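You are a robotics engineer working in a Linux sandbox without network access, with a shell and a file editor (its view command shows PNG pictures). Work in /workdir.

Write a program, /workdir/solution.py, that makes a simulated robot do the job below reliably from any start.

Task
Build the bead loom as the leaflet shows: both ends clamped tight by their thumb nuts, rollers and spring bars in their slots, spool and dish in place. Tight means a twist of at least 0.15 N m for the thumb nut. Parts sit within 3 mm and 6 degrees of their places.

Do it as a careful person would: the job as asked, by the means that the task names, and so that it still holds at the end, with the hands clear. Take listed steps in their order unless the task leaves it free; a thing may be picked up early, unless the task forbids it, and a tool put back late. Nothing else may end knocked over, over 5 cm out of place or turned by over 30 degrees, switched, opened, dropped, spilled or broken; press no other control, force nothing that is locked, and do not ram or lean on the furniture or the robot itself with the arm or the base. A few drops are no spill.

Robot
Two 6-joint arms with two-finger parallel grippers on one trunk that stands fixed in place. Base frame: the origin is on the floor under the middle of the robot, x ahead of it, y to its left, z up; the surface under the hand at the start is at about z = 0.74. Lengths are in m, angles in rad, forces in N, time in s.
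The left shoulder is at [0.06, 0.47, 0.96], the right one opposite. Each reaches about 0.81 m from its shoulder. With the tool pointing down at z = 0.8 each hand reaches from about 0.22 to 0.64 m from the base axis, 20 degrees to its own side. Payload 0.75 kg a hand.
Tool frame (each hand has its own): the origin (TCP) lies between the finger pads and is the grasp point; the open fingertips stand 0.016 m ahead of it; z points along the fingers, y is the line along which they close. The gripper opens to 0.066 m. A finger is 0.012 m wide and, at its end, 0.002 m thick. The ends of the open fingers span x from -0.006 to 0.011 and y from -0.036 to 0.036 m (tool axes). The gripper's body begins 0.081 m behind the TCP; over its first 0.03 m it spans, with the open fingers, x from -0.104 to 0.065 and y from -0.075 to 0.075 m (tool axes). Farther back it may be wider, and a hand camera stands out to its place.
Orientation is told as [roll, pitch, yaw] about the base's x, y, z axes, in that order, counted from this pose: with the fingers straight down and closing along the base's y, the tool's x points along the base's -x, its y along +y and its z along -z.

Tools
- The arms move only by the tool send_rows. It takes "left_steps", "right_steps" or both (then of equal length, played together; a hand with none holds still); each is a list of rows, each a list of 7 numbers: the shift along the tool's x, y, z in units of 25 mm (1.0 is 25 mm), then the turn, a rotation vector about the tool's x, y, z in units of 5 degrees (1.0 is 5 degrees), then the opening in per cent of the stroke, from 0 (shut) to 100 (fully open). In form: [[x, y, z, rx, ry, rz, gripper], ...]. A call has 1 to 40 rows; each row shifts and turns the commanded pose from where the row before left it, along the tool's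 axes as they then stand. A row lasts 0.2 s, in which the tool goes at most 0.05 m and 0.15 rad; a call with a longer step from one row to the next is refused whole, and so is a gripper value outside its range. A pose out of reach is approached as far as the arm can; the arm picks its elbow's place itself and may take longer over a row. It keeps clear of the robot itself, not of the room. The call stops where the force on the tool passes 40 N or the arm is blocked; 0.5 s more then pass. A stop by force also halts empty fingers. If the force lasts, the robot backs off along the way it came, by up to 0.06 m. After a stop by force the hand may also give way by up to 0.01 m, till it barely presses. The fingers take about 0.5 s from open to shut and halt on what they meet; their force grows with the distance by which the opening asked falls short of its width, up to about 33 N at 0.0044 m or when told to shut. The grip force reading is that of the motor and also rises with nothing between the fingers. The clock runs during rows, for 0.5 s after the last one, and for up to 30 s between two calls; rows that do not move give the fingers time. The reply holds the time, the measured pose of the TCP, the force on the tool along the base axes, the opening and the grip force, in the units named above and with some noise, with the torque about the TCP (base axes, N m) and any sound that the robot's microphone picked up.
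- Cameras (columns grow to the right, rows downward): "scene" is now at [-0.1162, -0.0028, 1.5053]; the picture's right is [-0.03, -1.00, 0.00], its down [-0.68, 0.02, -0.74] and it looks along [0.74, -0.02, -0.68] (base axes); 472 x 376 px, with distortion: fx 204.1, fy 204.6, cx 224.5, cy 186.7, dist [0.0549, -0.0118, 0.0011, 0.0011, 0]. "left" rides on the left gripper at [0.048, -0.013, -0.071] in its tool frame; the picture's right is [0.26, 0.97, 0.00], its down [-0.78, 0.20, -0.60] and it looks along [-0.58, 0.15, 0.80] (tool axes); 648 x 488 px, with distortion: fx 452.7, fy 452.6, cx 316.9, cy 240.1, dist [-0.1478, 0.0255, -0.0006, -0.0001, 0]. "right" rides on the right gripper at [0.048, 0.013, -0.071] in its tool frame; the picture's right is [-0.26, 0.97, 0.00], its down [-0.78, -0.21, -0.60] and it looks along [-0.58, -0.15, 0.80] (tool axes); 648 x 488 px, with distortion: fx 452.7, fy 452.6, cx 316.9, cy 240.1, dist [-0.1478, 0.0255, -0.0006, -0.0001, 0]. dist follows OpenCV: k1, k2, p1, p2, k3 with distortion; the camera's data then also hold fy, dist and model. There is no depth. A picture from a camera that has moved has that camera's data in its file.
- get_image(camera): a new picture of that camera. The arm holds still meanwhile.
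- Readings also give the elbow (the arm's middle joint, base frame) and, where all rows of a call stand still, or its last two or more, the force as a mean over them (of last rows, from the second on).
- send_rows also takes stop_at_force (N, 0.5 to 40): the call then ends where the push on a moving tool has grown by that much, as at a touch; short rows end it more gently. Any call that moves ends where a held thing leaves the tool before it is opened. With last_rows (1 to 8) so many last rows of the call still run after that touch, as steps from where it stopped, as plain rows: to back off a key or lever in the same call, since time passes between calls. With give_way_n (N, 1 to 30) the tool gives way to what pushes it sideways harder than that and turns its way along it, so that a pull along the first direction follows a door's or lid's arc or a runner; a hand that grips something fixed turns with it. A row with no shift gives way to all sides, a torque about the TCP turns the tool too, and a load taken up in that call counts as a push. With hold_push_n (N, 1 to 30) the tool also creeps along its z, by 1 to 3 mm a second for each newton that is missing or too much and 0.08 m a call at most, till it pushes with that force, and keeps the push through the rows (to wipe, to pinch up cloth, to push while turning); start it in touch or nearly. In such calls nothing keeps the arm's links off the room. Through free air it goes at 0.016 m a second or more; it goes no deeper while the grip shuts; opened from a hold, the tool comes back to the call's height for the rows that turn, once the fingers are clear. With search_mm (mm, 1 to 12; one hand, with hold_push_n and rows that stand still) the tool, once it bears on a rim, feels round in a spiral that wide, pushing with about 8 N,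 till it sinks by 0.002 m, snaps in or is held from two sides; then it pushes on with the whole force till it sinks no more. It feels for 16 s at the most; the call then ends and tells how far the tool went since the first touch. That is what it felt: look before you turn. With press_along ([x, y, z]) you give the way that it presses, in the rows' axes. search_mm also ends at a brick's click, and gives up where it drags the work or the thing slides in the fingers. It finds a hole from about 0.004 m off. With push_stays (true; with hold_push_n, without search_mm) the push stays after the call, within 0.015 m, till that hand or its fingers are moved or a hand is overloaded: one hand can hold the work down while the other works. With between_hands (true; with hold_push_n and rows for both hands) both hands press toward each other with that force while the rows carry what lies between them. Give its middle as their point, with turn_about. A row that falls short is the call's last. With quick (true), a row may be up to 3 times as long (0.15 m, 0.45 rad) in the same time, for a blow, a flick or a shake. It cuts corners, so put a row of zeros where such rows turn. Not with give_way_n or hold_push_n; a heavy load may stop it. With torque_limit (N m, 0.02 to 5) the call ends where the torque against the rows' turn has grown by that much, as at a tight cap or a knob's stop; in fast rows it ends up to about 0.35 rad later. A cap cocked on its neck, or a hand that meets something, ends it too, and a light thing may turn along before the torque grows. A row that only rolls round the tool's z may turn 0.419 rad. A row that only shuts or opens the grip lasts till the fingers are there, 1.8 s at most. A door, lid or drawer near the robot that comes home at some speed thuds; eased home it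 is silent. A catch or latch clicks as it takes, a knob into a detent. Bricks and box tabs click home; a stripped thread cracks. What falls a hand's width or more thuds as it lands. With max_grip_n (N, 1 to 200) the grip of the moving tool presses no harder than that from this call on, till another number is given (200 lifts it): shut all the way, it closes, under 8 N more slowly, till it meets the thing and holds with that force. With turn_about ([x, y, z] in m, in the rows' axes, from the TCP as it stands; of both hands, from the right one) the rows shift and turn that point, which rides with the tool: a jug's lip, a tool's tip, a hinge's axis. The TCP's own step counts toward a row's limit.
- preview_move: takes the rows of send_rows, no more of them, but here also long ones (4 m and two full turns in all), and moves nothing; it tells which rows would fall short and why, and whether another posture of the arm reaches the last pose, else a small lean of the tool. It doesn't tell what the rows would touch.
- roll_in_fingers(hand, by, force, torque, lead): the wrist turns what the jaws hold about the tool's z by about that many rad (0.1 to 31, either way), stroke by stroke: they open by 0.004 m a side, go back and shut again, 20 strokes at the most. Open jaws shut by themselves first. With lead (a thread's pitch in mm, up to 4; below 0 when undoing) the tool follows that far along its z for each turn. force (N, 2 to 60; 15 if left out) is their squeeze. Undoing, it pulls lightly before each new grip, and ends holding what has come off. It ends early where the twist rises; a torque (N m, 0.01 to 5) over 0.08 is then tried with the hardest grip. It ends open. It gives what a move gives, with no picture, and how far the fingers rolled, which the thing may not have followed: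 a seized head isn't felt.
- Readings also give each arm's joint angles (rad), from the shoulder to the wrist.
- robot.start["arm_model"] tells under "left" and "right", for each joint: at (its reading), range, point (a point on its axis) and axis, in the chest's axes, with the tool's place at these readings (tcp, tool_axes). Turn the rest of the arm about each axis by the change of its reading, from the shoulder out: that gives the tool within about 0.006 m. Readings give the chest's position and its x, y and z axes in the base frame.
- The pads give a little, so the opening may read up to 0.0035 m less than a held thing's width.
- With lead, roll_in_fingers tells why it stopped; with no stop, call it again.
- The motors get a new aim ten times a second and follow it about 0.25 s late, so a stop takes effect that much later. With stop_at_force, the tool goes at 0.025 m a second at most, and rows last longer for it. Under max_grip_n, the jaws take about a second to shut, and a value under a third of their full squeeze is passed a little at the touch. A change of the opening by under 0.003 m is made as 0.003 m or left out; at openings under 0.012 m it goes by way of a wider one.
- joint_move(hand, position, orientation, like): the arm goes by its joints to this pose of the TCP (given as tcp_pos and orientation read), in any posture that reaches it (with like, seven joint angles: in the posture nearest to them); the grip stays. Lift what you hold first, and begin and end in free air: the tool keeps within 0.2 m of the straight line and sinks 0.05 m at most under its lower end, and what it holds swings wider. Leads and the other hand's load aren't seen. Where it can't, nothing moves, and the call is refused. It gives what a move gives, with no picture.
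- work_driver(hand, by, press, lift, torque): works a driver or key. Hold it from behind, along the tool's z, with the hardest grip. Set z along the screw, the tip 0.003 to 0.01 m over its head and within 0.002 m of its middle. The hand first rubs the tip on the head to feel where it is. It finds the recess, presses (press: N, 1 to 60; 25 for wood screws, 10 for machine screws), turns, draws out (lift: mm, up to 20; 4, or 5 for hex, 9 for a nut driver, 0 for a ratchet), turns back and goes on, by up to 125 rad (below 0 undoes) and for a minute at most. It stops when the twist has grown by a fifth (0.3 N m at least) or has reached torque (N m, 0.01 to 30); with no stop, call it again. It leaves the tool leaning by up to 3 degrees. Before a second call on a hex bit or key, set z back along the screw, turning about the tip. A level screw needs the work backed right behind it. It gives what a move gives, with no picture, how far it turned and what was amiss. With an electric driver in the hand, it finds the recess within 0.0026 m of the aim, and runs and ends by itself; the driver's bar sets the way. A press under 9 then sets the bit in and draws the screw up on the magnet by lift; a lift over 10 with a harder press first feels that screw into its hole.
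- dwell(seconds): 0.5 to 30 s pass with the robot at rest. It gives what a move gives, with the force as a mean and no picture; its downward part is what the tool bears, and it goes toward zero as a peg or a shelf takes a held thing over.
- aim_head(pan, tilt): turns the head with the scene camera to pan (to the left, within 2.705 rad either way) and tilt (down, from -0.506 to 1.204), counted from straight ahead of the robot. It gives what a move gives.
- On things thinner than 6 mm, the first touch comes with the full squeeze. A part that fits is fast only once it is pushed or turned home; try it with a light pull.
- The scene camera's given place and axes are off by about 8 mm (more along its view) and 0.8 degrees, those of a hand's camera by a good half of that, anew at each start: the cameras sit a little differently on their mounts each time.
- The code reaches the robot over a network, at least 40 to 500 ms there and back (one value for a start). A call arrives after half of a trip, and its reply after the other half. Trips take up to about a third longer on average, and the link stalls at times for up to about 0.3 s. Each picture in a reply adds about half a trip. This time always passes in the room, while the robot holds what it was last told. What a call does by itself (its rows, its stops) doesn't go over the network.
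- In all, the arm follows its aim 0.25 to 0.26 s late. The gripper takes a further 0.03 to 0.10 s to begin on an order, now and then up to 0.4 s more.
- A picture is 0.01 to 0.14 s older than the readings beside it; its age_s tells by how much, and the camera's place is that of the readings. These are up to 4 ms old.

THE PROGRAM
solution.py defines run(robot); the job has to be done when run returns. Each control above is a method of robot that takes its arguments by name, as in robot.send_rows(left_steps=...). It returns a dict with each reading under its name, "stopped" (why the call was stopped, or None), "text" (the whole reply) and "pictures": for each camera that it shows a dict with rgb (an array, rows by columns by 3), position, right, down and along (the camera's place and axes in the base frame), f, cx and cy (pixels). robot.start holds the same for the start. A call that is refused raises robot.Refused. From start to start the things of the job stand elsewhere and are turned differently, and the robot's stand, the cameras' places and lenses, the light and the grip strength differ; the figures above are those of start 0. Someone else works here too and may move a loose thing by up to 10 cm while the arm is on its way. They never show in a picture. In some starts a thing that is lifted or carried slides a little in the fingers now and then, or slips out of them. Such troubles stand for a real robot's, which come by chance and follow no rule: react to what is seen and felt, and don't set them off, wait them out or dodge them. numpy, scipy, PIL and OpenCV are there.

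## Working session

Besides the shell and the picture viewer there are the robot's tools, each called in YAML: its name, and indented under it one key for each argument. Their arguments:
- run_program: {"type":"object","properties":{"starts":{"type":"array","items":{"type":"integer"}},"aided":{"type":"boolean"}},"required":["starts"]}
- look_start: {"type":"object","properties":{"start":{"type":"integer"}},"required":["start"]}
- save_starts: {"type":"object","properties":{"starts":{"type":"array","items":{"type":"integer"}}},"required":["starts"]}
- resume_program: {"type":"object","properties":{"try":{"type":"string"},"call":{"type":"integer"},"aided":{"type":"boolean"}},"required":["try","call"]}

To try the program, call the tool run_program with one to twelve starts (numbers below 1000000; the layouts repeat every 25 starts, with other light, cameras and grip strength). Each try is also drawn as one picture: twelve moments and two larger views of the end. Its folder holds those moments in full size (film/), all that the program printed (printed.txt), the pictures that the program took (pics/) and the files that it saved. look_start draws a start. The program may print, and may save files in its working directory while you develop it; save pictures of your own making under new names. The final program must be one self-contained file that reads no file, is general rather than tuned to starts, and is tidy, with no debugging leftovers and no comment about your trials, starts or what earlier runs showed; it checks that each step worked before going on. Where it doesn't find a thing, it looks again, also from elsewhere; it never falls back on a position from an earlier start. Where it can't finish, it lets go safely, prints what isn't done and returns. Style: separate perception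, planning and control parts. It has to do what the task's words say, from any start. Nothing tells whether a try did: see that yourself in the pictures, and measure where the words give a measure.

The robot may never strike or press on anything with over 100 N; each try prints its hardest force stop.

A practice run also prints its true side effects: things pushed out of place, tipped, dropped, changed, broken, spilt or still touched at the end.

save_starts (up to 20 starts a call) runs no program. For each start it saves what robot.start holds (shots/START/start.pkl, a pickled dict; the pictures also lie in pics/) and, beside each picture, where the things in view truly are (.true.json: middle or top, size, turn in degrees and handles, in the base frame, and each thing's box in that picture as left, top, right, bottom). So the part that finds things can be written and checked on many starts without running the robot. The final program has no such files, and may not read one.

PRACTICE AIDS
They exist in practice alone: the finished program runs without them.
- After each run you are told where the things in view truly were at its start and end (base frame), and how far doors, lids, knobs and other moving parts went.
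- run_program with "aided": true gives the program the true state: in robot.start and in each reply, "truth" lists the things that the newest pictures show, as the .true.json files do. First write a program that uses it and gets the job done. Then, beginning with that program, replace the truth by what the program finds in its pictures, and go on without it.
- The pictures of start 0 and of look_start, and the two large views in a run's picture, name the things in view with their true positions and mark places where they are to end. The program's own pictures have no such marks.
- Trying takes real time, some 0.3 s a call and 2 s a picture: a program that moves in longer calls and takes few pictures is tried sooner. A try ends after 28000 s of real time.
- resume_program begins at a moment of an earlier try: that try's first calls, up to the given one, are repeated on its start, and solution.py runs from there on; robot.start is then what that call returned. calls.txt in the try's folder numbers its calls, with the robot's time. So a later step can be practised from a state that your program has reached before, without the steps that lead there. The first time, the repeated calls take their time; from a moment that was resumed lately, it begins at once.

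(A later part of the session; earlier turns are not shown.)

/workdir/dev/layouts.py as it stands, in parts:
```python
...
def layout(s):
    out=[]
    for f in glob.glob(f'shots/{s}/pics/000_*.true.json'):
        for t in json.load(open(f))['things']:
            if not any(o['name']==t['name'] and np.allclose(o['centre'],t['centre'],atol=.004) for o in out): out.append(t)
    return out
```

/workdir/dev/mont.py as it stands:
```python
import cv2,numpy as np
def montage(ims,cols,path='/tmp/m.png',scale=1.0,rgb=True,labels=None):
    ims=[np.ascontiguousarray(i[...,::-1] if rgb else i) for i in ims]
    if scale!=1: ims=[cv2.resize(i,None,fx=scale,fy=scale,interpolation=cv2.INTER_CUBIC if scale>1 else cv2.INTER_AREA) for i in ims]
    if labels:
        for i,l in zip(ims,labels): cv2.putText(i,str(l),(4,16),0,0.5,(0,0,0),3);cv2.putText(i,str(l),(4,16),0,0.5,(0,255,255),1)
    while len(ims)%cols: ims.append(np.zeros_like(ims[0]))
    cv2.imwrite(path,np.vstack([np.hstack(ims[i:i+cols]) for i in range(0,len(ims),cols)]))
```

```bash
cd /workdir; cat src/3_perception.py
```

```text
# ---------------------------------------------------------------------------------------------
# Perception: pictures, model fitting and the calibration of the arms
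# ---------------------------------------------------------------------------------------------

# Warmth and greenness of each paint as against the table, and their spreads.
PAINTS = {"table": (0.0, 0.0, 0.11, 0.06), "walnut": (0.88, -0.015, 0.3, 0.05),
          "beech": (0.85, 0.045, 0.33, 0.055), "card": (0.6, 0.015, 0.2, 0.06),
          "brass": (1.25, 0.32, 0.6, 0.19), "yarn": (0.72, -1.0, 0.45, 0.75),
          "china": (0.31, 0.005, 0.18, 0.05), "teal": (-0.58, 0.36, 0.42, 0.2),
          "steel": (0.25, -0.005, 0.17, 0.07)}
MARGIN = np.array([30, 22])


class View:
    """An undistorted picture of a hand camera."""

    def __init__(self, picture):
        height, width = picture["rgb"].shape[:2]
        self.focal = picture["f"]
        self.size = np.array([width, height]) + 2 * MARGIN
        self.centre = np.array([picture["cx"], picture["cy"]]) + MARGIN
        lens = np.array([[picture["f"], 0, picture["cx"]], [0, picture["fy"], picture["cy"]], [0, 0, 1]])
        ideal = np.array([[self.focal, 0, self.centre[0]], [0, self.focal, self.centre[1]], [0, 0, 1]])
        columns, rows = cv2.initUndistortRectifyMap(lens, np.array(picture["dist"], float), None, ideal,
                                                    tuple(map(int, self.size)), cv2.CV_32FC1)
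        rgb = cv2.remap(picture["rgb"], columns, rows, cv2.INTER_CUBIC, borderMode=cv2.BORDER_REPLICATE)
        self.image = cv2.GaussianBlur(rgb.astype(np.float32), (0, 0), 0.6)
        self.covered = (columns > 2) & (columns < width - 3) & (rows > 2) & (rows < height - 3)
        self.clear = self.covered
        red, green, blue = np.moveaxis(np.log(cv2.GaussianBlur(self.image, (0, 0), 0.9) + 2), 2, 0)
        self.warmth, self.greenness = red - blue, green - (red + blue) / 2
        left, _, right = np.linalg.svd(np.array([picture["right"], picture["down"], picture["along"]]).T)
        self.told = self.camera = pose(left @ right, picture["position"])
        self.tool, self.gripper, self.tint, self.maps = None, None, (0.0, 0.0), {}

    def place(self, tool, mount, gripper, tint):
        """Says where the camera truly was, and masks the fingers."""
        self.tool, self.camera, self.gripper, self.tint, self.maps = tool, tool @ mount, gripper, tint, {}
        self.clear = self.covered & ~self.silhouette(gripper, tool, 4)
        return self

    def silhouette(self, shape, frame, grown):
        mask = np.zeros(self.covered.shape, np.uint8)
        for corners in shape.corners:
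            points = carry(inverse(self.camera) @ frame, corners)
            if points[:, 2].min() < 4 * MM:
                points = np.linspace(points[:, None], points[None], 12).reshape(-1, 3)
                points = points[points[:, 2] > 4 * MM]
            if len(points) > 2:
                pixels = self.focal * points[:, :2] / points[:, 2:] + self.centre
                cv2.fillConvexPoly(mask, cv2.convexHull(pixels.astype(np.int32)), 1)
        return cv2.dilate(mask, np.ones((2 * grown + 1,) * 2, np.uint8)) > 0

    def table_tint(self):
        """The table's colour in this camera: bluer than the grey fingers."""
        light = self.image.mean(2)
        grey = np.median(self.warmth[self.covered & (light < np.percentile(light, 15))])
        table = self.clear & (light > 70) & (np.abs(self.warmth - grey + 0.23) < 0.12)
        if table.mean() < 0.03:
            return grey - 0.21, 0.02
        return np.median(self.warmth[table]), np.median(self.greenness[table])

    def paint(self, name):
        """How well each pixel matches a paint, from 0 to 1."""
        if name not in self.maps:
            warm, green, warm_spread, green_spread = PAINTS[name]
            off = (((self.warmth - self.tint[0] - warm) / warm_spread) ** 2
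                   + ((self.greenness - self.tint[1] - green) / green_spread) ** 2)
            self.maps[name] = (1 / (1 + off ** 3)).astype(np.float32)
        return self.maps[name]

    def pixels(self, points):
        seen = carry(inverse(self.camera), points)
        return self.focal * seen[..., :2] / np.maximum(seen[..., 2:], 1e-4) + self.centre

    def ground(self, pixels, height):
        """Where the lines of sight through these pixels meet a level plane."""
        flat = (np.asarray(pixels, float) - self.centre) / self.focal
        rays = np.concatenate([flat, np.ones(flat.shape[:-1] + (1,))], -1) @ self.camera[:3, :3].T
        return self.camera[:3, 3] + rays * (height - self.camera[2, 3]) / np.minimum(rays[..., 2:], -1e-3)

    def look_up(self, layer, pixels):
        index = np.clip(np.round(pixels), 0, self.size - 1).astype(int)
        return layer[index[..., 1], index[..., 0]]

    def find_edges(self, pixels, normals, reach, paint):
        """For each pixel the offset along its normal of the likeliest edge, and its strength."""
        steps = np.arange(-reach - 3, reach + 3.01, 0.5)

        def profile(layer, sideways):
            grid = (pixels + sideways * normals[:, ::-1] * [1, -1])[:, None] + steps[:, None] * normals[:, None]
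            return cv2.remap(layer, grid.astype(np.float32), None, cv2.INTER_LINEAR,
                             borderMode=cv2.BORDER_REPLICATE)

        colours = sum(profile(self.image, sideways) for sideways in (-1.5, 0, 1.5)) / 3
        change = colours[:, 2:] - colours[:, :-2]
        light = change.mean(2, keepdims=True)
        strength = cv2.GaussianBlur(np.sqrt((light ** 2).sum(2) + 2 * ((change - light) ** 2).sum(2)), (5, 1), 1)
        before, here, after = strength[:, 2:-4], strength[:, 3:-3], strength[:, 4:-2]
        painted = profile(paint, 0)
        sides = painted[:, :-8], painted[:, 8:]
        liking = 0.4 + 0.3 * np.maximum(*sides) + 0.6 * np.abs(sides[0] - sides[1])
        steps = steps[4:-4]
        merit = ((here >= before) & (here > after)) * np.sqrt(here) * liking * np.exp(-(steps / reach) ** 2)
        best = np.arange(len(pixels)), merit.argmax(1)
        curve = np.minimum(before[best] - 2 * here[best] + after[best], -1e-6)
        found = merit[best] > 0
        return found * (steps[best[1]] + 0.25 * (before[best] - after[best]) / curve), found * here[best]


class Guess:
    """An expected pose with its spread: three shifts and three turns along the given axes."""

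    def __init__(self, frame, shifts, turns, axes=None):
        self.frame = frame
        self.spread = np.r_[np.broadcast_to(shifts, 3), np.broadcast_to(turns, 3)]
        self.axes = np.kron(np.eye(2), np.eye(3) if axes is None else axes)
        self.information = self.axes @ np.diag(self.spread ** -2) @ self.axes.T


def resting(frame, sideways, yaw, slack=1.0):
    """A guess for a thing that rests on something level."""
    return Guess(frame, (sideways, sideways, 0.5 * MM * slack), (0.25 * DEG * slack, 0.25 * DEG * slack, yaw))


class Match:
    """A fitted pose: the share of edges that agree, of paint that agrees, and of the thing in sight."""

    def __init__(self, frame, edges=0.0, paint=0.0, sight=0.0, information=None):
        self.frame, self.edges, self.paint, self.sight, self.information = frame, edges, paint, sight, information
        self.merit = edges * min(1.0, 0.2 + 1.3 * paint) * min(1.0, sight / 0.5) ** 0.25


class Fitter:
    """Fits one shape in one view. Blockers are (shape, pose) pairs that may stand in front of it."""

    def __init__(self, view, shape, blockers=(), held=False):
        self.view, self.shape = view, shape
        self.blockers = list(blockers) + [(view.gripper, view.tool)] * held
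        self.mask = view.covered if held else view.clear
        paints = set(shape.skin_paints) & set(PAINTS)
        self.paint = np.max([view.paint(name) for name in paints] or [np.ones_like(view.warmth)], 0)
        self.chance = np.random.default_rng(0)

    def in_sight(self, points):
        free = self.view.look_up(self.mask, self.view.pixels(points))
        eye = self.view.camera[:3, 3]
        for shape, frame in self.blockers:
            middle, rays = carry(frame, shape.middle) - eye, unit(points - eye)
            near = free & (np.linalg.norm(np.cross(rays, middle), axis=1) < shape.radius)
            if near.any():
                back = inverse(frame)
                free[near] = ~shape.hides(carry(back, points[near]), carry(back, eye))
        return free

    def refine(self, frame, guess, reaches):
        """Robust Gauss-Newton on the edges, searched within a shrinking reach in pixels."""
        view, camera = self.view, self.view.camera
        for reach in reaches:
            points, along = self.shape.contour(carry(inverse(frame), camera[:3, 3]))
            free = self.in_sight(carry(frame, points))
            if free.sum() < 15:
                return Match(frame)
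            points, along = points[free], along[free]
            pixels = view.pixels(carry(frame, points))
            normals = unit(view.pixels(carry(frame, points + 1e-4 * along)) - pixels)[:, ::-1] * [-1, 1]
            offsets, strength = view.find_edges(pixels, normals, reach, self.paint)
            targets, trust = pixels + offsets[:, None] * normals, np.clip((strength - 2) / 5, 0, 1)
            for _ in range(4):
                world = carry(frame, points)
                seen = carry(inverse(camera), world)
                errors = ((targets - view.pixels(world)) * normals).sum(1)
                weights = trust / (1 + (errors / (0.3 * reach)) ** 2) ** 2 * 11 * min(1, 40 / len(points))
                slope = np.c_[normals, -(normals * seen[:, :2]).sum(1) / seen[:, 2]] * view.focal / seen[:, 2:]
                slope = slope @ camera[:3, :3].T
                jacobian = np.c_[slope, np.cross(world - frame[:3, 3], slope)]
                information = jacobian.T @ (jacobian * weights[:, None])
                pull = jacobian.T @ (weights * errors) + guess.information @ offset(frame, guess.frame)
                frame = nudge(frame, np.linalg.solve(information + guess.information, pull))
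        return Match(frame, np.mean(trust * (np.abs(errors) < 1.2)), self.painted(frame), free.mean(), information)

    def painted(self, frame):
        """The share of the visible skin that has its own paint."""
        skin, paints = carry(frame, self.shape.skin), self.shape.skin_paints
        free = self.in_sight(skin) & ~self.shape.hides(self.shape.skin, carry(inverse(frame), self.view.camera[:3, 3]))
        shares = [self.view.look_up(self.view.paint(name), self.view.pixels(skin[free & (paints == name)]))
                  for name in set(paints) & set(PAINTS)]
        return float(np.concatenate(shares).mean()) if shares and free.any() else 1.0

    def rough(self, guess, count):
        """The few distinct poses that cover most of the paint, from samples that close in on them."""
        view, skin = self.view, self.shape.skin[:200]
        evidence = cv2.GaussianBlur((1.3 * self.paint - 0.7 * view.paint("table") - 0.3) * view.clear, (0, 0), 1.5)
        eye = view.camera[:3, 3]

        def cover(moves):
            turns = (Rotation.from_rotvec(moves[:, 3:]).as_matrix() @ guess.frame[:3, :3]).swapaxes(1, 2)
            points = skin @ turns + (guess.frame[:3, 3] + moves[:, :3])[:, None]
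            rays = points - eye
            areas = np.abs((self.shape.skin_normals[:200] @ turns * rays).sum(2)) / (rays ** 2).sum(2) ** 1.5
            return points, areas

        whole = cover(np.zeros((1, 6)))[1].sum()
        steps = self.chance.normal(size=(800, 6))
        scales = np.minimum(1, np.r_[[self.shape.radius] * 3, [1] * 3] / guess.spread)
        for scale in (0.5, 0.35, 0.25, 0.15, 0.1, 0.06, 0):
            moves = (steps * guess.spread) @ guess.axes.T
            points, areas = cover(moves)
            merit = (view.look_up(evidence, view.pixels(points)) * areas).sum(1) / whole - 0.01 * (steps ** 2).sum(1)
            best = []
            while len(best) < count and merit.max() > -np.inf:
                best.append(merit.argmax())
                apart = np.linalg.norm(points[:, :20] - points[best[-1], :20], axis=2).mean(1)
                merit[apart < 0.2 * self.shape.radius] = -np.inf
            kept = np.repeat(steps[best], 80, 0)
            noise = self.chance.normal(size=kept.shape) * self.chance.uniform(0.2, 1.2, (len(kept), 1))
            steps = np.vstack([steps[best], kept + scale * scales * noise])
        return [nudge(guess.frame, moves[index]) for index in best]

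    def match(self, guess, tries=4, enough=0.7):
        """The best fit near a guess."""
        span = guess.spread[:3].max() + guess.spread[3:].max() * self.shape.radius * 0.3
        size = self.view.focal / np.linalg.norm(guess.frame[:3, 3] - self.view.camera[:3, 3])
        widest = size * min(1.5 * span, 0.2 * self.shape.radius)
        reaches = [reach for reach in (24, 18, 13, 9) if reach < widest] + [6, 4, 3, 2, 2]
        best = self.refine(guess.frame, guess, reaches)
        if best.merit < enough:
            for frame in self.rough(guess, tries):
                best = max(best, self.refine(frame, guess, reaches), key=lambda match: match.merit)
        for _ in range(2 * tries):
            if not 0.1 < best.merit < enough:
                break
            most = np.r_[[0.04 * self.shape.radius + MM] * 3, [3 * DEG] * 3]
            jolt = guess.axes @ (np.minimum(guess.spread, most) * self.chance.normal(size=6))
            again = self.refine(nudge(best.frame, jolt), guess, reaches[-7:])
            best = max(best, again, key=lambda match: match.merit)
        return best


def find_mount(view, told):
    """The camera's place on the gripper, from the outline of the open fingers; None if unclear."""
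    view.camera = told
    fitter, guess = Fitter(view, fingers(FULL_OPENING)), Guess(np.eye(4), 6 * MM, 0.4 * DEG)
    for _ in range(30):
        match = fitter.refine(shift(*fitter.chance.normal(0, 4 * MM, 3)), guess, (30, 20, 12, 8, 5, 3, 2))
        if match.edges > 0.9:
            return inverse(match.frame) @ told
    return None


class Calibration:
    """Where one arm's tool and camera truly are, given what its motors read."""

    # Joint offsets, shift and tilt of the shoulder, shift and turn of the camera.
    SPREAD = np.r_[[1.1 * DEG] * 3, [3 * DEG] * 3, [4 * MM] * 3, [0.15 * DEG] * 2, [0.3 * MM] * 3, [0.2 * DEG] * 3]

    def __init__(self, hand, mount):
        self.kinematics = Kinematics(hand)
        self.first_mount = mount
        self.assume(np.zeros(len(self.SPREAD)))

    def assume(self, scaled):
        self.scaled, values = scaled, scaled * self.SPREAD
        self.offsets, shoulder = values[:6], shift(*self.kinematics.shoulder)
        self.base = nudge(shoulder, np.r_[values[6:11], 0]) @ inverse(shoulder)
        self.mount = nudge(self.first_mount, values[11:])

    def tool(self, joints):
        return self.base @ self.kinematics.forward(joints + self.offsets)

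    def joints(self, tools):
        return self.kinematics.solve(inverse(self.base) @ tools) - self.offsets


class Sighting:
    """A free fit of a thing that lay level at a known height; equal keys mean it lay unmoved."""

    def __init__(self, view, match, key, height):
        self.hand, self.joints, self.key, self.height = view.hand, view.joints, key, height
        self.frame, self.seen = match.frame, inverse(view.camera) @ match.frame
        lever = np.eye(6)
        lever[:3, 3:] = np.cross(np.eye(3), match.frame[:3, 3] - view.camera[:3, 3]).T
        wobble = lever @ np.diag(np.square([0.2 * MM] * 3 + [0.07 * DEG] * 3)) @ lever.T
        self.weight = np.linalg.cholesky(np.linalg.inv(np.linalg.inv(match.information) + wobble)).T


def calibrate(calibrations, sightings):
    """Adjusts the calibrations till the sightings agree; returns the sightings' misfits."""
    keys = {sighting.key: sighting.frame for sighting in sightings}
    count = len(Calibration.SPREAD)

    def misfits(values):
        for index, hand in enumerate(HANDS):
            calibrations[hand].assume(values[count * index:][:count].copy())
        places = dict(zip(keys, values[2 * count:].reshape(-1, 3) * [MM, MM, DEG]))
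        errors = [values[:2 * count]]
        for sighting in sightings:
            arm, (x, y, yaw) = calibrations[sighting.hand], places[sighting.key]
            error = sighting.weight @ offset(level(x, y, sighting.height, yaw),
                                             arm.tool(sighting.joints) @ arm.mount @ sighting.seen)
            errors.append(error / (1 + error @ error / 40) ** 0.35)
        return np.concatenate(errors)

    start = [calibrations[hand].scaled for hand in HANDS]
    start += [np.r_[frame[:2, 3] / MM, yaw_of(frame) / DEG] for frame in keys.values()]
    solution = least_squares(misfits, np.concatenate(start), method="lm")
    return np.linalg.norm(misfits(solution.x)[2 * count:].reshape(-1, 6), axis=1)


def blobs(view, mask, height, least_area):
    """The middles, on a level plane, of the patches of a mask that cover at least that area."""
    mask = cv2.morphologyEx(mask.astype(np.uint8), cv2.MORPH_OPEN, np.ones((3, 3), np.uint8))
    _, labels, stats, _ = cv2.connectedComponentsWithStats(mask)
    found = []
    for label in np.flatnonzero(stats[1:, cv2.CC_STAT_AREA] > 40) + 1:
        places = view.ground(np.argwhere(labels == label)[:, ::-1], height)
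        ranges = np.linalg.norm(places - view.camera[:3, 3], axis=1)
        near = (ranges < 0.6) & (np.abs(places[:, 1]) < 0.62) & (places[:, 0] > 0.12)
        places, areas = places[near], (ranges[near] / view.focal) ** 2
        if areas.sum() > least_area:
            found.append((areas.sum(), np.average(places, 0, areas)))
    return [middle for _, middle in sorted(found, key=lambda blob: -blob[0])]


class Clutter:
    """A map of the table: where it was seen bare, and where something unknown stands on it."""

    CELL, ORIGIN, CELLS = 0.01, np.array([0.1, -0.7]), (100, 140)

    def __init__(self):
        grid = np.indices(self.CELLS).transpose(1, 2, 0) * self.CELL + self.ORIGIN
        self.points = np.dstack([grid, np.full(self.CELLS, TABLE)])
        self.bare, self.covered = np.zeros(self.CELLS, bool), np.zeros(self.CELLS, bool)
        self.distances = 0.66 - grid[..., 0]

    def learn(self, views, things):
        for view in views:
            unexplained = view.clear.copy()
            for thing in things:
                unexplained &= ~view.silhouette(thing.shape, thing.frame, 8)
            pixels = view.pixels(self.points)
            seen = view.look_up(unexplained, pixels)
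            table = view.look_up(cv2.blur(view.paint("table"), (5, 5)), pixels)
            self.bare |= seen & (table > 0.5)
            self.covered |= seen & (table < 0.1)
        unknown = cv2.morphologyEx((self.covered & ~self.bare).astype(np.uint8), cv2.MORPH_OPEN, np.ones((3, 3), np.uint8))
        unknown[self.points[..., 0] < 0.3] = 0
        outside, inside = (cv2.distanceTransform(mask, cv2.DIST_L2, 5) for mask in (1 - unknown, unknown))
        self.distances = np.minimum(outside - inside - 0.5, 30) * self.CELL

    def gap(self, points):
        """The distance from unknown things, which are taken to lean away like the leaflet."""
        index = np.clip(np.round((points[..., :2] - self.ORIGIN) / self.CELL), 0, np.subtract(self.CELLS, 1))
        return self.distances[index[..., 0].astype(int), index[..., 1].astype(int)] + 0.3 * (points[..., 2] - TABLE)


# The paint that shows each kind up, how high it lies, and the least area worth a fit.
SIGNS = {"board": ("walnut", 0.02, 8e-3), "rack": ("teal", 0.016, 1.5e-4), "end": ("beech", 0.02, 1.5e-3),
         "nut": ("brass", 0.01, 1.5e-4), "spool": ("yarn", 0.017, 1e-4), "dish": ("china", 0.014, 5e-4),
         "roller": ("teal", 0.009, 2e-4), "bar": ("steel", 0.006, 1e-4)}
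# The least merit of a fit that counts.
GOOD = {"board": 0.6, "rack": 0.42, "end": 0.5, "nut": 0.5, "spool": 0.5, "dish": 0.5, "roller": 0.45, "bar": 0.45}
# The ways in which each kind can lie on the table.
RESTS = {"roller": [shift(0, 0, 9 * MM)], "bar": [shift(0, 0, 5.8 * MM)]}


class World:
    """What is known of the things, and how pictures update it."""

    def __init__(self):
        self.things, self.seats, self.clutter = [], [], Clutter()

    def all(self, kind):
        return [thing for thing in self.things if thing.kind == kind]

    @property
    def board(self):
        return self.all("board")[0]

    def add(self, kind, frame):
        thing = Thing(kind, frame)
        self.things.append(thing)
        if kind in ("board", "end"):
            self.seats += seats_on(thing)
        return thing

    def riders(self, host):
        """The things that sit on this one, directly or not."""
        direct = [thing for thing in self.things if thing.seat and thing.seat.host is host]
        return direct + [rider for thing in direct for rider in self.riders(thing)]

    def move(self, thing, frame):
        change = frame @ inverse(thing.frame)
        for moved in [thing] + self.riders(thing):
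            moved.frame = change @ moved.frame

    def missing(self, kind):
        return PARTS.get(kind, 1) - len(self.all(kind))

    def fitter(self, view, kind, thing=None, held=False):
        others = [(other.shape, other.frame) for other in self.things if other is not thing]
        return Fitter(view, SHAPES[kind], others, held)

    def track(self, view, thing, sideways=2 * MM, yaw=2 * DEG, slack=1.5):
        """Refits a resting thing near its last pose; True if it is seen there."""
        fitter = self.fitter(view, thing.kind, thing)
        match = fitter.match(resting(levelled(thing), sideways, yaw, slack), enough=GOOD[thing.kind] + 0.15)
        if match.merit < GOOD[thing.kind]:
            return False
        self.move(thing, match.frame)
        return True

    def discover(self, view, kind, slack=2.0):
        """Looks all over a view for things of a kind that lie on the table and aren't known yet."""
        paint, height, area = SIGNS[kind]
        mask = (view.paint(paint) > 0.5) & view.clear
        for thing in self.things:
            mask &= ~view.silhouette(thing.shape, thing.frame, 5)
        shape, fitter, matches = SHAPES[kind], self.fitter(view, kind), []
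        yaw = 0.01 if kind in ("nut", "spool", "dish") else np.pi
        for middle in blobs(view, mask, TABLE + height, area)[:5]:
            for rest in RESTS.get(kind, [np.eye(4)]):
                frame = level(*(middle - carry(rest, shape.middle))[:2], TABLE) @ rest
                guess = resting(frame, min(0.4 * shape.radius, 0.04), yaw, slack)
                matches.append(fitter.match(guess, tries=3 if yaw < 1 else 6, enough=0.8))
        found = []
        for match in sorted(matches, key=lambda match: -match.merit):
            apart = all(distance(match.frame, other.frame) > shape.radius for other in self.all(kind))
            if self.missing(kind) and apart and match.merit > GOOD[kind] and on_table(view, shape, match.frame):
                found.append(self.add(kind, match.frame))
        return found

    def read_rack(self, view):
        """Finds the rods that lie in the rack's slots."""
        for rack, x in itertools.product(self.all("rack"), RACK_SLOTS):
            for kind, height in (("roller", 16), ("bar", 15)):
                frame = rack.frame @ level(x * MM, 0, height * MM, np.pi / 2)
                taken = any(distance(frame, rod.frame) < 0.015 for rod in self.things if rod.kind in RODS)
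                if self.missing(kind) and not taken:
                    match = self.fitter(view, kind).match(resting(frame, 1.5 * MM, 1.5 * DEG), tries=2, enough=0.6)
                    if match.merit > GOOD[kind] and match.paint > 0.4:
                        self.add(kind, match.frame)


def levelled(thing):
    """The pose of a resting thing without the slight tilt that a fit leaves."""
    rotation = thing.frame[:3, :3]
    if thing.kind in RODS:
        return level(*thing.frame[:3, 3], yaw_of(thing.frame))
    upmost = np.abs(rotation[2]).argmax()
    error = np.cross(rotation[:, upmost] * np.sign(rotation[2, upmost]), Z)
    return pose(turn(error) @ rotation, thing.frame[:3, 3]) if np.linalg.norm(error) < 4 * DEG else thing.frame


def on_table(view, shape, frame):
    """Whether bare table shows around a thing, as it doesn't around a drawing in the leaflet."""
    angles = np.arange(36) * 10 * DEG
    ring = carry(frame, shape.middle) * [1, 1, 0] + TABLE * Z
    pixels = view.pixels(ring + 1.2 * shape.radius * np.c_[np.cos(angles), np.sin(angles), 0 * angles])
    clear = view.look_up(view.clear, pixels)
    return clear.sum() > 5 and view.look_up(view.paint("table"), pixels[clear]).mean() > 0.2
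```

```bash
cd /workdir; cat dev/lib.py dev/layouts.py dev/e5.py dev/e6.py dev/an11.py
```

```text
import sys,pickle,time,json,glob
sys.path.insert(0,'/workdir/dev')
from mont import montage
for f in sorted(glob.glob('/workdir/src/[1-4]_*.py')): exec(compile(open(f).read(),f,'exec'))
np.set_printoptions(precision=2,suppress=True,linewidth=180)
def reading(r,h): return pose(Rotation.from_euler('xyz',r[h+'_orientation']).as_matrix()@TOOL_DOWN,r[h+'_tcp_pos'])
def drawfit(v,shape,T,im=None,scale=1,col=(0,255,0),ft=None):
    if im is None: im=np.uint8(np.clip(cv2.resize(v.image,None,fx=scale,fy=scale,interpolation=cv2.INTER_CUBIC),0,255))
    P,A=shape.contour(carry(inverse(T),v.camera[:3,3]));W=carry(T,P);uv=v.pixels(W);d=unit(v.pixels(carry(T,P+1e-4*A))-uv)
    ok=ft.in_sight(W) if ft else v.look_up(v.covered,uv)
    for u,t in zip((uv[ok]+.5)*scale-.5,d[ok]*1.1*scale): cv2.line(im,tuple(np.int32((u-t)*16)),tuple(np.int32((u+t)*16)),col,1,cv2.LINE_AA,4)
    return im
def bundle(fitters,Ts,guesses,make,par,free,iters=3):
    from scipy.optimize import least_squares
    from scipy.spatial import cKDTree
    par=dict(par);Ts=list(Ts);nf=len(free)
    for it in range(iters):
        sh=make(**par);dsh=[make(**{**par,k:par[k]+.002}) for k in free];data=[]
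        for i,f in enumerate(fitters):
            f.shape=sh;v=f.view;Ts[i]=T=f.refine(Ts[i],guesses[i],(4,3,2)).frame;eye=carry(inverse(T),v.camera[:3,3])
            P,A=sh.contour(eye);ok=f.in_sight(carry(T,P));P,A=P[ok],A[ok];dP=[]
            for d in dsh:
                Q=d.contour(eye)[0];dd,j=cKDTree(Q).query(P);dP.append((Q[j]-P)*(dd<1e-5*5)[:,None]/.002)
            uv=v.pixels(carry(T,P));n=unit(v.pixels(carry(T,P+1e-4*A))-uv)[:,::-1]*[-1,1];off,st=v.find_edges(uv,n,4,f.paint)
            data.append((P,np.array(dP),uv+off[:,None]*n,n,np.sqrt(np.clip((st-2)/5,0,1))))
        def res(x):
            o=[x[:nf]*.3]
            for i,(P,dP,tg,n,w) in enumerate(data):
                T=nudge(Ts[i],x[nf+6*i:][:6]*1e-3);g=guesses[i]
                o+=[w*((tg-fitters[i].view.pixels(carry(T,P+np.tensordot(x[:nf],dP,1))))*n).sum(1),g.axes.T@offset(g.frame,T)/g.spread*.5]
            return np.concatenate(o)
        r=least_squares(res,np.zeros(nf+6*len(Ts)),loss='cauchy',f_scale=.6,max_nfev=20)
        for k,d in zip(free,r.x): par[k]+=d
        Ts=[nudge(T,r.x[nf+6*i:][:6]*1e-3) for i,T in enumerate(Ts)]
    print({k:round(float(x),3) for k,x in par.items()},'med %.2f'%np.median(np.abs(r.fun)))
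    return par,Ts
def mkview(pic,h,told,cal,width=.066,tint=None):
    v=View(pic);v.hand=h;v.joints=cal.kinematics.solve(v.told@inverse(told));v.place(cal.tool(v.joints),cal.mount,fingers(width),(0,0))
    v.tint=tint or v.table_tint();return v
def replace(v,cal): return v.place(cal.tool(v.joints),cal.mount,v.gripper,v.tint)
import json,glob,numpy as np
def layout(s):
    out=[]
    for f in glob.glob(f'shots/{s}/pics/000_*.true.json'):
        for t in json.load(open(f))['things']:
            if not any(o['name']==t['name'] and np.allclose(o['centre'],t['centre'],atol=.004) for o in out): out.append(t)
    return out
import pickle
def reading(r,h): return pose(Rotation.from_euler('xyz',r[h+'_orientation']).as_matrix()@TOOL_DOWN,r[h+'_tcp_pos'])
class A:
    def __init__(s,robot,h,log):
        s.robot=robot;s.h=h;s.k=Kinematics(h);s.log=log
        s.cmd=pose(TOOL_DOWN,[.35,.3 if h=='left' else -.3,.95])
        s.r=robot.joint_move(hand=h,position=list(s.cmd[:3,3]),orientation=[0,0,0])
        s.q=s.k.solve(reading(s.r,h));s.qc=s.k.solve(s.cmd);s.mid=np.array([0,-.015,-.01,0,0,0]);s.half=np.array([3,13,6,3.5,3.5,3.5])*1e-3
    def send(s,qc,tag,goal,still=0,v=.03):
        T=s.k.forward(qc);o=offset(s.cmd,T);n=int(max(1,np.ceil(np.linalg.norm(o[:3])/v),np.ceil(np.abs(qc-s.qc).max()/.09)));rows=[]
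        for i in range(1,n+1):
            T=s.k.forward(s.qc+(qc-s.qc)*i/n);d=inverse(s.cmd)@T;rows.append([*map(float,d[:3,3]/.025),*map(float,turn_vector(d)/(5*DEG)),100]);s.cmd=T
        rows+=[[0]*6+[100]]*still
        for i in range(0,len(rows),40): s.r=s.robot.send_rows(**{s.h+'_steps':rows[i:i+40]})
        q=s.k.solve(reading(s.r,s.h));mv=q-s.q;lag=qc-q
        m=np.abs(mv)>.0015;s.mid=np.where(m,lag-np.sign(mv)*s.half,np.clip(s.mid,lag-s.half,lag+s.half))
        s.q=q;s.qc=qc;s.log.append((s.h,tag,s.r['t'],qc,q,goal,s.r[s.h+'_ft_force']))
    def step(s,goal,tag,**kw):
        e=goal-s.q;s.send(np.where(np.abs(e)>.0006,goal+s.mid+np.sign(e)*s.half,s.qc),tag,goal,**kw)
def run(robot):
    log=[];rng=np.random.default_rng(0)
    for h in HANDS:
        a=A(robot,h,log);sg=1 if h=='left' else -1
        for n in range(6):
            while 1:
                T=level(rng.uniform(.3,.55),sg*rng.uniform(-.1,.3),.9)@spin([0,0,-sg*.9])@spin([0,-rng.choice([0,.3,.5]),0])@pose(TOOL_DOWN)@spin([0,0,rng.uniform(-1.5,1.5)])
                q=a.k.solve(T)
                if q[2]>.35 and a.k.solve(raised(T,.05))[2]>.2: break
            a.step(a.k.solve(raised(T,.04)),'far')
            for i in range(5): a.step(q,'set',v=.012)
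            for i in range(1,7): a.step(a.k.solve(raised(T,-.002*i)),'down')
            for i in range(2): a.send(a.qc,'rest',a.log[-1][5],still=3)
        a.step(a.k.solve(pose(TOOL_DOWN,[.35,sg*.4,.95])),'far')
    pickle.dump(log,open('log.pkl','wb'))
import pickle
def rpy(T): return [float(x) for x in Rotation.from_matrix(T[:3,:3]@TOOL_DOWN).as_euler('xyz')]
def run(robot):
    log=[];k={h:Kinematics(h) for h in HANDS}
    def jm(h,T):
        return robot.joint_move(hand=h,position=[float(x) for x in T[:3,3]],orientation=rpy(T))
    tgt=np.array([.36,.08,.93]);R=turn(1.1*Z)@turn(-.95*Y)@TOOL_DOWN
    cam=np.array([.048,.013,-.071]);al=np.array([-.577,-.152,.803])
    jm('left',level(.36,.08,.89,-.9)@pose(TOOL_DOWN))
    for d,up in((.3,.03),(.2,-.01)):
        T=pose(R,tgt+up*Z-R@(cam+d*al));print(k['right'].solve(T));jm('right',T)
        for a in (0,.785,1.57,2.9,-1.57):
            try: r=jm('left',level(.36,.08,.89,-.9+a)@pose(TOOL_DOWN))
            except robot.Refused as e: print(e);continue
            log.append((r,robot.get_image(camera='right')['pictures']['right']))
    pickle.dump(log,open('log.pkl','wb'))
from lib import *
exec(open('dev/an9.py').read().split('out={}')[0])
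out={};SP=Calibration.SPREAD.copy();U=np.r_[[DEG]*6,[MM]*3,[DEG]*2,[MM]*3,[DEG]*3]
for name in('005_start3','006_start4','006_start29','007_start9'):
    L=load(name);told={};cal={};t0=time.time();Calibration.SPREAD=SP.copy()
    for h in HANDS:
        Lh=[l for l in L if l[0]==h] or L;told[h]=inverse(reading(Lh[0][2],Lh[0][0]))@View(Lh[0][1]).told
        cal[h]=Calibration(h,find_mount(View(Lh[0][1]),told[h]))
    V=[mkview(p,h,told[h],cal[h]) for h,p,r in L];S=[];qs=[];B=None
    for v in V:
        replace(v,cal[v.hand]);f=Fitter(v,SHAPES['board']);n=sum(s.hand==v.hand for s in S)
        if B is None: c=blobs(v,'walnut',TABLE+.02,.008)[0][1];g=resting(level(c[0],c[1],TABLE),.04,np.pi,14)
        else: g=resting(B,.02/(1+n),.06/(1+n),14/(1+n)) if n<3 else resting(B,.005,.02,6)
        m=f.match(g,enough=.8)
        if B is None: m=max(m,f.refine(m.frame@spin(np.pi*Z),resting(m.frame@spin(np.pi*Z),.04,1,14),(9,6,4,3,2,2)),key=lambda m:m.merit)
        qs.append(m.merit)
        if m.merit>.7:
            m=f.refine(m.frame,Guess(m.frame,.05,.3),(3,2,2));S.append(Sighting(v,m,0,TABLE))
            if n<5: calibrate(cal,S)
            B=cal[v.hand].tool(v.joints)@cal[v.hand].mount@S[-1].seen;B=level(*B[:2,3],TABLE,yaw_of(B))
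    print(name,np.array(qs),time.time()-t0)
    for sp in(.3,5):
        Calibration.SPREAD[11:14]=sp*MM;Calibration.SPREAD[14:]=(.2 if sp<1 else .6)*DEG
        for c in cal.values(): c.assume(c.scaled*0)
        e=calibrate(cal,S);print('sp',sp,'misfit',e.round(1))
        for h in set(l[0] for l in L): print('   ',h,cal[h].scaled*Calibration.SPREAD/U,'first',offset(told[h],cal[h].first_mount)/U[11:])
        if sp<1: out[name]=(told,{h:(c.first_mount,c.scaled) for h,c in cal.items()})
pickle.dump(out,open('/tmp/cal.pkl','wb'))
```

View /workdir/start0/pics/000_right.png

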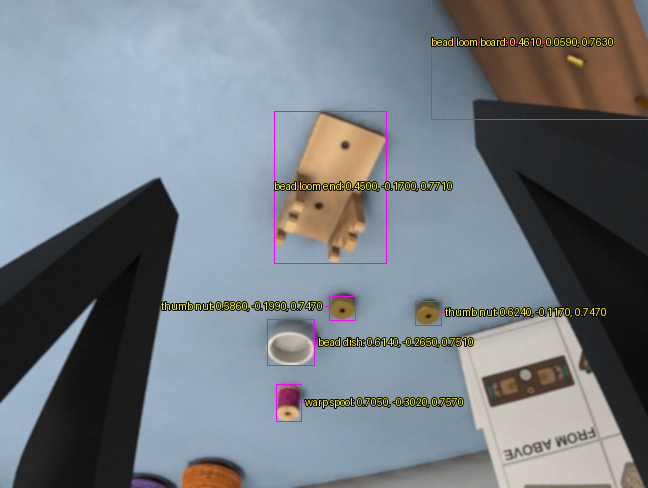

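```bash
cd /workdir; python -c "
import sys; sys.path.insert(0,'dev')
from layouts import *
for t in layout(0): print(t)
for s in range(25):
    L=layout(s)
    print(s,' | '.join('%s %.2f %.2f %d'%(t['name'][:9],t['centre'][0],t['centre'][1],t.get('turn',t.get('yaw',0)) if not isinstance(t.get('turn',0),list) else 0) for t in L if not any(k in t['name'] for k in ('roller','bar','knit','needle','yarn'))))
"; ls runs/009_start9 runs/004_start2; cat dev/mont.py
```

```text
{'name': 'bead loom board', 'centre': [0.461, 0.059, 0.763], 'size': [0.336, 0.12, 0.046], 'yaw': 20.0, 'tilt': 0, 'foot_top_z': [0.74, 0.786], 'box': [187, 197, 234, 262]}
{'name': 'bead loom end', 'centre': [0.42, 0.29, 0.771], 'size': [0.112, 0.058, 0.063], 'yaw': -43.0, 'tilt': 0, 'foot_top_z': [0.74, 0.803], 'box': [140, 219, 170, 248]}
{'name': 'warp roller', 'centre': [0.576, 0.346, 0.756], 'size': [0.018, 0.018, 0.078], 'yaw': -71.0, 'tilt': 90, 'foot_top_z': [0.746, 0.766], 'box': [147, 201, 153, 214]}
{'name': 'spring bar', 'centre': [0.588, 0.31, 0.755], 'size': [0.012, 0.012, 0.07], 'yaw': -71.0, 'tilt': 90, 'foot_top_z': [0.748, 0.762], 'box': [156, 200, 160, 211]}
{'name': 'bead loom end', 'centre': [0.45, -0.17, 0.771], 'size': [0.112, 0.058, 0.063], 'yaw': -40.0, 'tilt': 0, 'foot_top_z': [0.74, 0.803], 'box': [246, 210, 270, 238]}
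{'name': 'warp roller', 'centre': [0.601, 0.274, 0.756], 'size': [0.018, 0.018, 0.078], 'yaw': -71.0, 'tilt': 90, 'foot_top_z': [0.746, 0.766]}
{'name': 'spring bar', 'centre': [0.613, 0.239, 0.755], 'size': [0.012, 0.012, 0.07], 'yaw': -71.0, 'tilt': 90, 'foot_top_z': [0.748, 0.762], 'box': [172, 196, 176, 207]}
{'name': 'bead dish', 'centre': [0.614, -0.265, 0.751], 'size': [0.05, 0.05, 0.022], 'yaw': 75.0, 'tilt': 0, 'foot_top_z': [0.74, 0.762], 'box': [266, 193, 275, 203]}
{'name': 'warp spool', 'centre': [0.705, -0.302, 0.757], 'size': [0.028, 0.028, 0.034], 'yaw': 59.0, 'tilt': 0, 'foot_top_z': [0.74, 0.774]}
{'name': 'thumb nut', 'centre': [0.624, -0.117, 0.747], 'size': [0.026, 0.026, 0.014], 'yaw': -116.0, 'tilt': 0, 'foot_top_z': [0.74, 0.754], 'box': [240, 196, 245, 200]}
{'name': 'thumb nut', 'centre': [0.586, -0.199, 0.747], 'size': [0.026, 0.026, 0.014], 'yaw': -154.0, 'tilt': 0, 'foot_top_z': [0.74, 0.754], 'box': [257, 200, 262, 205]}
0 bead loom 0.46 0.06 20 | bead loom 0.42 0.29 -43 | bead loom 0.45 -0.17 -40 | bead dish 0.61 -0.27 75 | warp spoo 0.70 -0.30 59 | thumb nut 0.62 -0.12 -116 | thumb nut 0.59 -0.20 -154
1 bead loom 0.47 -0.02 171 | bead loom 0.44 0.26 175 | bead loom 0.35 -0.26 52 | bead dish 0.52 -0.34 7 | warp spoo 0.62 -0.16 44 | thumb nut 0.52 -0.14 143 | thumb nut 0.54 -0.21 -132
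2 bead loom 0.45 0.05 -22 | bead loom 0.38 0.25 -34 | bead loom 0.42 -0.15 3 | bead dish 0.65 -0.36 -71 | warp spoo 0.63 -0.15 -97 | thumb nut 0.55 -0.12 -84 | thumb nut 0.58 -0.28 -128 | bead loom 0.78 0.08 -92
3 bead loom 0.47 0.02 28 | bead loom 0.41 0.26 76 | bead loom 0.36 -0.21 -53 | bead dish 0.74 -0.22 179 | warp spoo 0.69 -0.16 172 | thumb nut 0.47 -0.20 145 | thumb nut 0.54 -0.20 -143 | loom peg 0.47 -0.79 -90 | loom peg 0.47 -0.83 -90 | loom peg 0.51 -0.79 -90 | loom peg 0.51 -0.83 -90 | loom peg 0.56 -0.79 -90
4 bead loom 0.48 0.11 91 | bead loom 0.35 0.38 3 | bead loom 0.41 -0.26 -20 | bead dish 0.65 -0.20 -82 | warp spoo 0.55 -0.14 -74 | thumb nut 0.58 0.07 -142 | thumb nut 0.51 -0.22 148
5 bead loom 0.51 0.04 165 | bead loom 0.38 0.31 148 | bead loom 0.37 -0.30 -22 | bead dish 0.58 -0.25 6 | warp spoo 0.55 -0.12 15 | thumb nut 0.49 -0.24 -105 | thumb nut 0.43 -0.16 163
6 bead loom 0.45 0.06 -22 | bead loom 0.47 0.30 -61 | bead loom 0.35 -0.24 12 | bead dish 0.58 -0.32 16 | warp spoo 0.58 -0.11 101 | thumb nut 0.49 -0.18 77 | thumb nut 0.55 -0.20 -124
7 bead loom 0.44 0.07 -21 | bead loom 0.45 0.32 -60 | bead loom 0.41 -0.13 -52 | bead dish 0.61 -0.29 -108 | warp spoo 0.57 -0.18 56 | thumb nut 0.50 -0.16 46 | thumb nut 0.48 -0.32 145
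8 bead loom 0.40 0.11 73 | bead loom 0.41 0.41 113 | bead loom 0.46 -0.19 3 | bead dish 0.70 -0.16 153 | warp spoo 0.58 0.02 125 | thumb nut 0.61 -0.15 106 | thumb nut 0.57 -0.26 22
9 bead loom 0.42 0.06 156 | bead loom 0.38 0.25 160 | bead loom 0.39 -0.17 72 | bead dish 0.60 -0.17 -154 | warp spoo 0.56 -0.34 -101 | thumb nut 0.48 -0.10 -101 | thumb nut 0.51 -0.31 149
10 bead loom 0.47 0.08 -168 | bead loom 0.49 0.32 176 | bead loom 0.36 -0.28 -121 | bead dish 0.53 -0.22 53 | warp spoo 0.63 -0.21 -23 | thumb nut 0.50 -0.05 -62 | thumb nut 0.49 -0.30 55
11 bead loom 0.44 -0.05 -166 | bead loom 0.35 0.21 -125 | bead loom 0.29 -0.26 15 | bead dish 0.69 -0.34 30 | warp spoo 0.66 -0.22 -167 | thumb nut 0.46 -0.23 82 | thumb nut 0.62 -0.35 55
12 bead loom 0.52 0.06 -10 | bead loom 0.37 0.26 29 | bead loom 0.43 -0.24 -99 | bead dish 0.56 -0.18 -4 | warp spoo 0.61 -0.25 -71 | thumb nut 0.64 -0.12 11 | thumb nut 0.54 -0.32 83
13 bead loom 0.35 0.07 -51 | bead loom 0.51 0.32 89 | bead loom 0.34 -0.29 -59 | bead dish 0.70 -0.28 -152 | warp spoo 0.54 -0.14 -119 | thumb nut 0.57 -0.22 -94 | thumb nut 0.46 -0.35 -19
14 bead loom 0.43 -0.03 16 | bead loom 0.33 0.22 167 | bead loom 0.34 -0.23 -114 | bead dish 0.60 -0.30 117 | warp spoo 0.66 -0.19 106 | thumb nut 0.55 -0.18 -95 | thumb nut 0.43 -0.32 -160
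15 bead loom 0.35 0.07 -105 | bead loom 0.52 0.36 27 | bead loom 0.47 -0.28 -81 | bead dish 0.70 -0.23 -143 | warp spoo 0.54 -0.16 25 | thumb nut 0.48 -0.13 -81 | thumb nut 0.56 -0.32 39
16 bead loom 0.41 0.02 26 | bead loom 0.35 0.32 -131 | bead loom 0.33 -0.33 42 | bead dish 0.67 -0.27 90 | warp spoo 0.65 -0.11 -45 | thumb nut 0.45 -0.18 -84 | thumb nut 0.61 -0.26 132
17 bead loom 0.48 0.07 -2 | bead loom 0.32 0.23 39 | bead loom 0.46 -0.12 176 | bead dish 0.63 -0.33 -149 | warp spoo 0.50 -0.21 1 | thumb nut 0.57 -0.17 -97 | thumb nut 0.45 -0.25 134
18 bead loom 0.41 0.13 -172 | bead loom 0.26 0.35 46 | bead loom 0.35 -0.12 76 | bead dish 0.71 -0.25 120 | warp spoo 0.64 -0.08 68 | thumb nut 0.51 -0.10 -177 | thumb nut 0.66 -0.14 -144 | loom peg 0.47 -0.74 -90 | loom peg 0.47 -0.78 -90 | loom peg 0.51 -0.74 -90 | loom peg 0.51 -0.78 -90 | loom peg 0.56 -0.74 -90
19 bead loom 0.38 0.01 150 | bead loom 0.45 0.28 -131 | bead loom 0.39 -0.19 24 | bead dish 0.72 -0.24 -100 | warp spoo 0.60 -0.04 -128 | thumb nut 0.58 -0.10 4 | thumb nut 0.60 -0.25 79
20 bead loom 0.47 0.04 24 | bead loom 0.45 0.39 -112 | bead loom 0.34 -0.26 102 | bead dish 0.71 -0.21 -12 | warp spoo 0.58 -0.23 -86 | thumb nut 0.52 -0.22 -81 | thumb nut 0.45 -0.15 58
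21 bead loom 0.46 0.04 173 | bead loom 0.42 0.30 126 | bead loom 0.43 -0.19 41 | bead dish 0.58 -0.09 -104 | warp spoo 0.65 -0.13 -134 | thumb nut 0.59 -0.19 -45 | thumb nut 0.52 -0.32 -172
22 bead loom 0.45 0.05 10 | bead loom 0.40 0.26 172 | bead loom 0.42 -0.22 49 | bead dish 0.65 -0.37 -47 | warp spoo 0.58 -0.07 -18 | thumb nut 0.57 -0.30 11 | thumb nut 0.58 -0.22 -140
23 bead loom 0.40 0.07 -179 | bead loom 0.44 0.28 -70 | bead loom 0.37 -0.18 -89 | bead dish 0.67 -0.27 -104 | warp spoo 0.57 -0.19 23 | thumb nut 0.59 -0.07 102 | thumb nut 0.67 -0.20 -66
24 bead loom 0.45 0.01 19 | bead loom 0.34 0.20 106 | bead loom 0.59 -0.33 -20 | bead dish 0.76 -0.26 117 | warp spoo 0.65 -0.18 -95 | thumb nut 0.56 -0.17 -116 | thumb nut 0.50 -0.16 -9
runs/004_start2:
calls.txt
film
film.png
log.pkl
pics
printed.txt
solution.py

runs/009_start9:
calls.txt
film
film.png
log.pkl
pics
printed.txt
solution.py
import cv2,numpy as np
def montage(ims,cols,path='/tmp/m.png',scale=1.0,rgb=True,labels=None):
    ims=[np.ascontiguousarray(i[...,::-1] if rgb else i) for i in ims]
    if scale!=1: ims=[cv2.resize(i,None,fx=scale,fy=scale,interpolation=cv2.INTER_CUBIC if scale>1 else cv2.INTER_AREA) for i in ims]
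    if labels:
        for i,l in zip(ims,labels): cv2.putText(i,str(l),(4,16),0,0.5,(0,0,0),3);cv2.putText(i,str(l),(4,16),0,0.5,(0,255,255),1)
    while len(ims)%cols: ims.append(np.zeros_like(ims[0]))
    cv2.imwrite(path,np.vstack([np.hstack(ims[i:i+cols]) for i in range(0,len(ims),cols)]))
```

```bash
cd /workdir; ls pics | head -50; ls runs/004_start2/pics runs/007_start9/pics | head -60; head -20 runs/009_start9/calls.txt; cat runs/009_start9/pics/*1_right.json | head -40; df -h /workdir | tail -1; cat dev/an9.py | head -20; cat dev/an13.py
```

```text
runs/004_start2/pics:
000_left.json
000_left.png
000_right.json
000_right.png
000_scene.json
000_scene.png
003_left.json
003_left.png
006_left.json
006_left.png
008_left.json
008_left.png
010_left.json
010_left.png
013_left.json
013_left.png

runs/007_start9/pics:
000_left.json
000_left.png
000_right.json
000_right.png
000_scene.json
000_scene.png
004_left.json
004_left.png
006_left.json
006_left.png
008_left.json
008_left.png
011_left.json
011_left.png
013_left.json
013_left.png
018_right.json
018_right.png
020_right.json
020_right.png
023_right.json
023_right.png
025_right.json
025_right.png
027_right.json
027_right.png
031_left.json
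031_left.png
034_left.json
034_left.png
036_left.json
036_left.png
039_left.json
039_left.png
042_left.json
042_left.png
044_left.json
044_left.png
046_left.json
046_left.png
049_left.json
1 1.7 s joint_move
2 4.4 s joint_move
3 5.2 s joint_move
4 5.2 s get_image
5 6.7 s joint_move
6 6.8 s get_image
7 8.2 s joint_move
8 8.3 s get_image
9 10.1 s joint_move
10 10.2 s get_image
11 14.3 s joint_move
12 14.4 s get_image
13 16.0 s joint_move
14 17.9 s joint_move
15 18.0 s get_image
16 19.4 s joint_move
17 19.6 s get_image
18 21.0 s joint_move
19 21.1 s get_image
20 22.9 s joint_move
{"position": [0.1847, -0.1658, 0.9525], "right": [-0.7887, 0.5784, 0.2086], "down": [0.183, -0.1032, 0.9777], "along": [0.5869, 0.8092, -0.0244], "f": 452.7, "cx": 316.9, "cy": 240.1, "fy": 452.6, "dist": [-0.1478, 0.0255, -0.0006, -0.0001, 0], "model": "radial", "age_s": 0.048}/dev/vda        252G  1.8G   80G   3% /
from lib import *
def load(name):
    d=pickle.load(open(f'runs/{name}/log.pkl','rb'))
    if name.startswith('005'): return [('left',l['pic'],l['read']) for l in d[12:19]]
    if name.startswith('006'): return [('left',l['pic'],l['read']) for l in d[1] if l['tag']=='rand']
    return [(l['h'],l['pic'],l['read']) for l in d[1] if l['tag']=='board']
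out={}
for name in('005_start3','006_start4','006_start29','007_start9'):
    L=load(name);told={};cal={};t0=time.time()
    for h in HANDS:
        Lh=[l for l in L if l[0]==h] or L;told[h]=inverse(reading(Lh[0][2],Lh[0][0]))@View(Lh[0][1]).told
        Ms=[m for m in(find_mount(View(l[1]),told[h]) for l in Lh[:4]) if m is not None];cal[h]=Calibration(h,Ms[0])
        print(name,h,len(Ms),np.array([offset(Ms[0],m) for m in Ms]).std(0)*[1e3,1e3,1e3,57,57,57])
    V=[mkview(p,h,told[h],cal[h]) for h,p,r in L];S=[];qs=[];B=None
    for v in V:
        f=Fitter(v,SHAPES['board'])
        if B is None: c=blobs(v,'walnut',TABLE+.02,.008)[0][1];g=resting(level(c[0],c[1],TABLE),.04,np.pi,14)
        else: g=resting(B,.02,.08,14)
        m=f.match(g);qs.append([m.edges,m.paint,m.sight])
        if m.merit>.55: S.append(Sighting(v,m,0,TABLE));B=level(*m.frame[:2,3],TABLE,yaw_of(m.frame))
from lib import *
from layouts import layout
NM={'bead loom board':'board','bead loom end':'end','roller rest':'rack','thumb nut':'nut','warp spool':'spool','bead dish':'dish','warp roller':'roller','spring bar':'bar'}
st={};ims=[];lab=[]
for s in range(25):
    d=pickle.load(open(f'shots/{s}/start.pkl','rb'));L=layout(s)
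    for h in HANDS:
        v=View(d['pictures'][h]);told=inverse(reading(d,h))@v.told;M=find_mount(v,told);cal=Calibration(h,told if M is None else M);v=mkview(d['pictures'][h],h,told,cal)
        W=World();t0=time.time();ms={}
        m0=Fitter.match
        def mm(self,*a,**k): m=m0(self,*a,**k);ms[m.frame.tobytes()]=m;return m
        Fitter.match=mm
        for k in('board','rack','end','nut','spool','dish'):
            W.discover(v,k,slack=8)
            if k=='rack': W.read_rack(v)
        Fitter.match=m0
        im=None
        for t in W.things:
            c=[np.linalg.norm(np.array(o['centre'][:2])-t.frame[:2,3]) for o in L if NM.get(o['name'])==t.kind];m=ms[t.frame.tobytes()]
            st.setdefault(t.kind,[]).append('%.2f%s'%(m.merit,'' if c and min(c)<.05 else '?%d'%s));im=drawfit(v,t.shape,t.frame,im)
        ims.append(drawfit(v,fingers(.066),v.tool,im));lab.append('%d %s %.1fs'%(s,h,time.time()-t0))
for k in st: print(k,len(st[k]),' '.join(st[k]))
montage(ims[:30],6,labels=lab[:30],scale=.5)
```

```bash
cd /workdir; python -c "
import sys; sys.path.insert(0,'dev')
from mont import *
import glob
fs=sorted(glob.glob('runs/002_start1/pics/*.png'))[:16]
print(fs)
ims=[cv2.resize(cv2.imread(f),(648,488)) for f in fs]
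montage(ims,4,rgb=False,scale=.6,labels=[f[-14:] for f in fs])
"
```

```text
['runs/002_start1/pics/000_left.png', 'runs/002_start1/pics/000_right.png', 'runs/002_start1/pics/000_scene.png']
```

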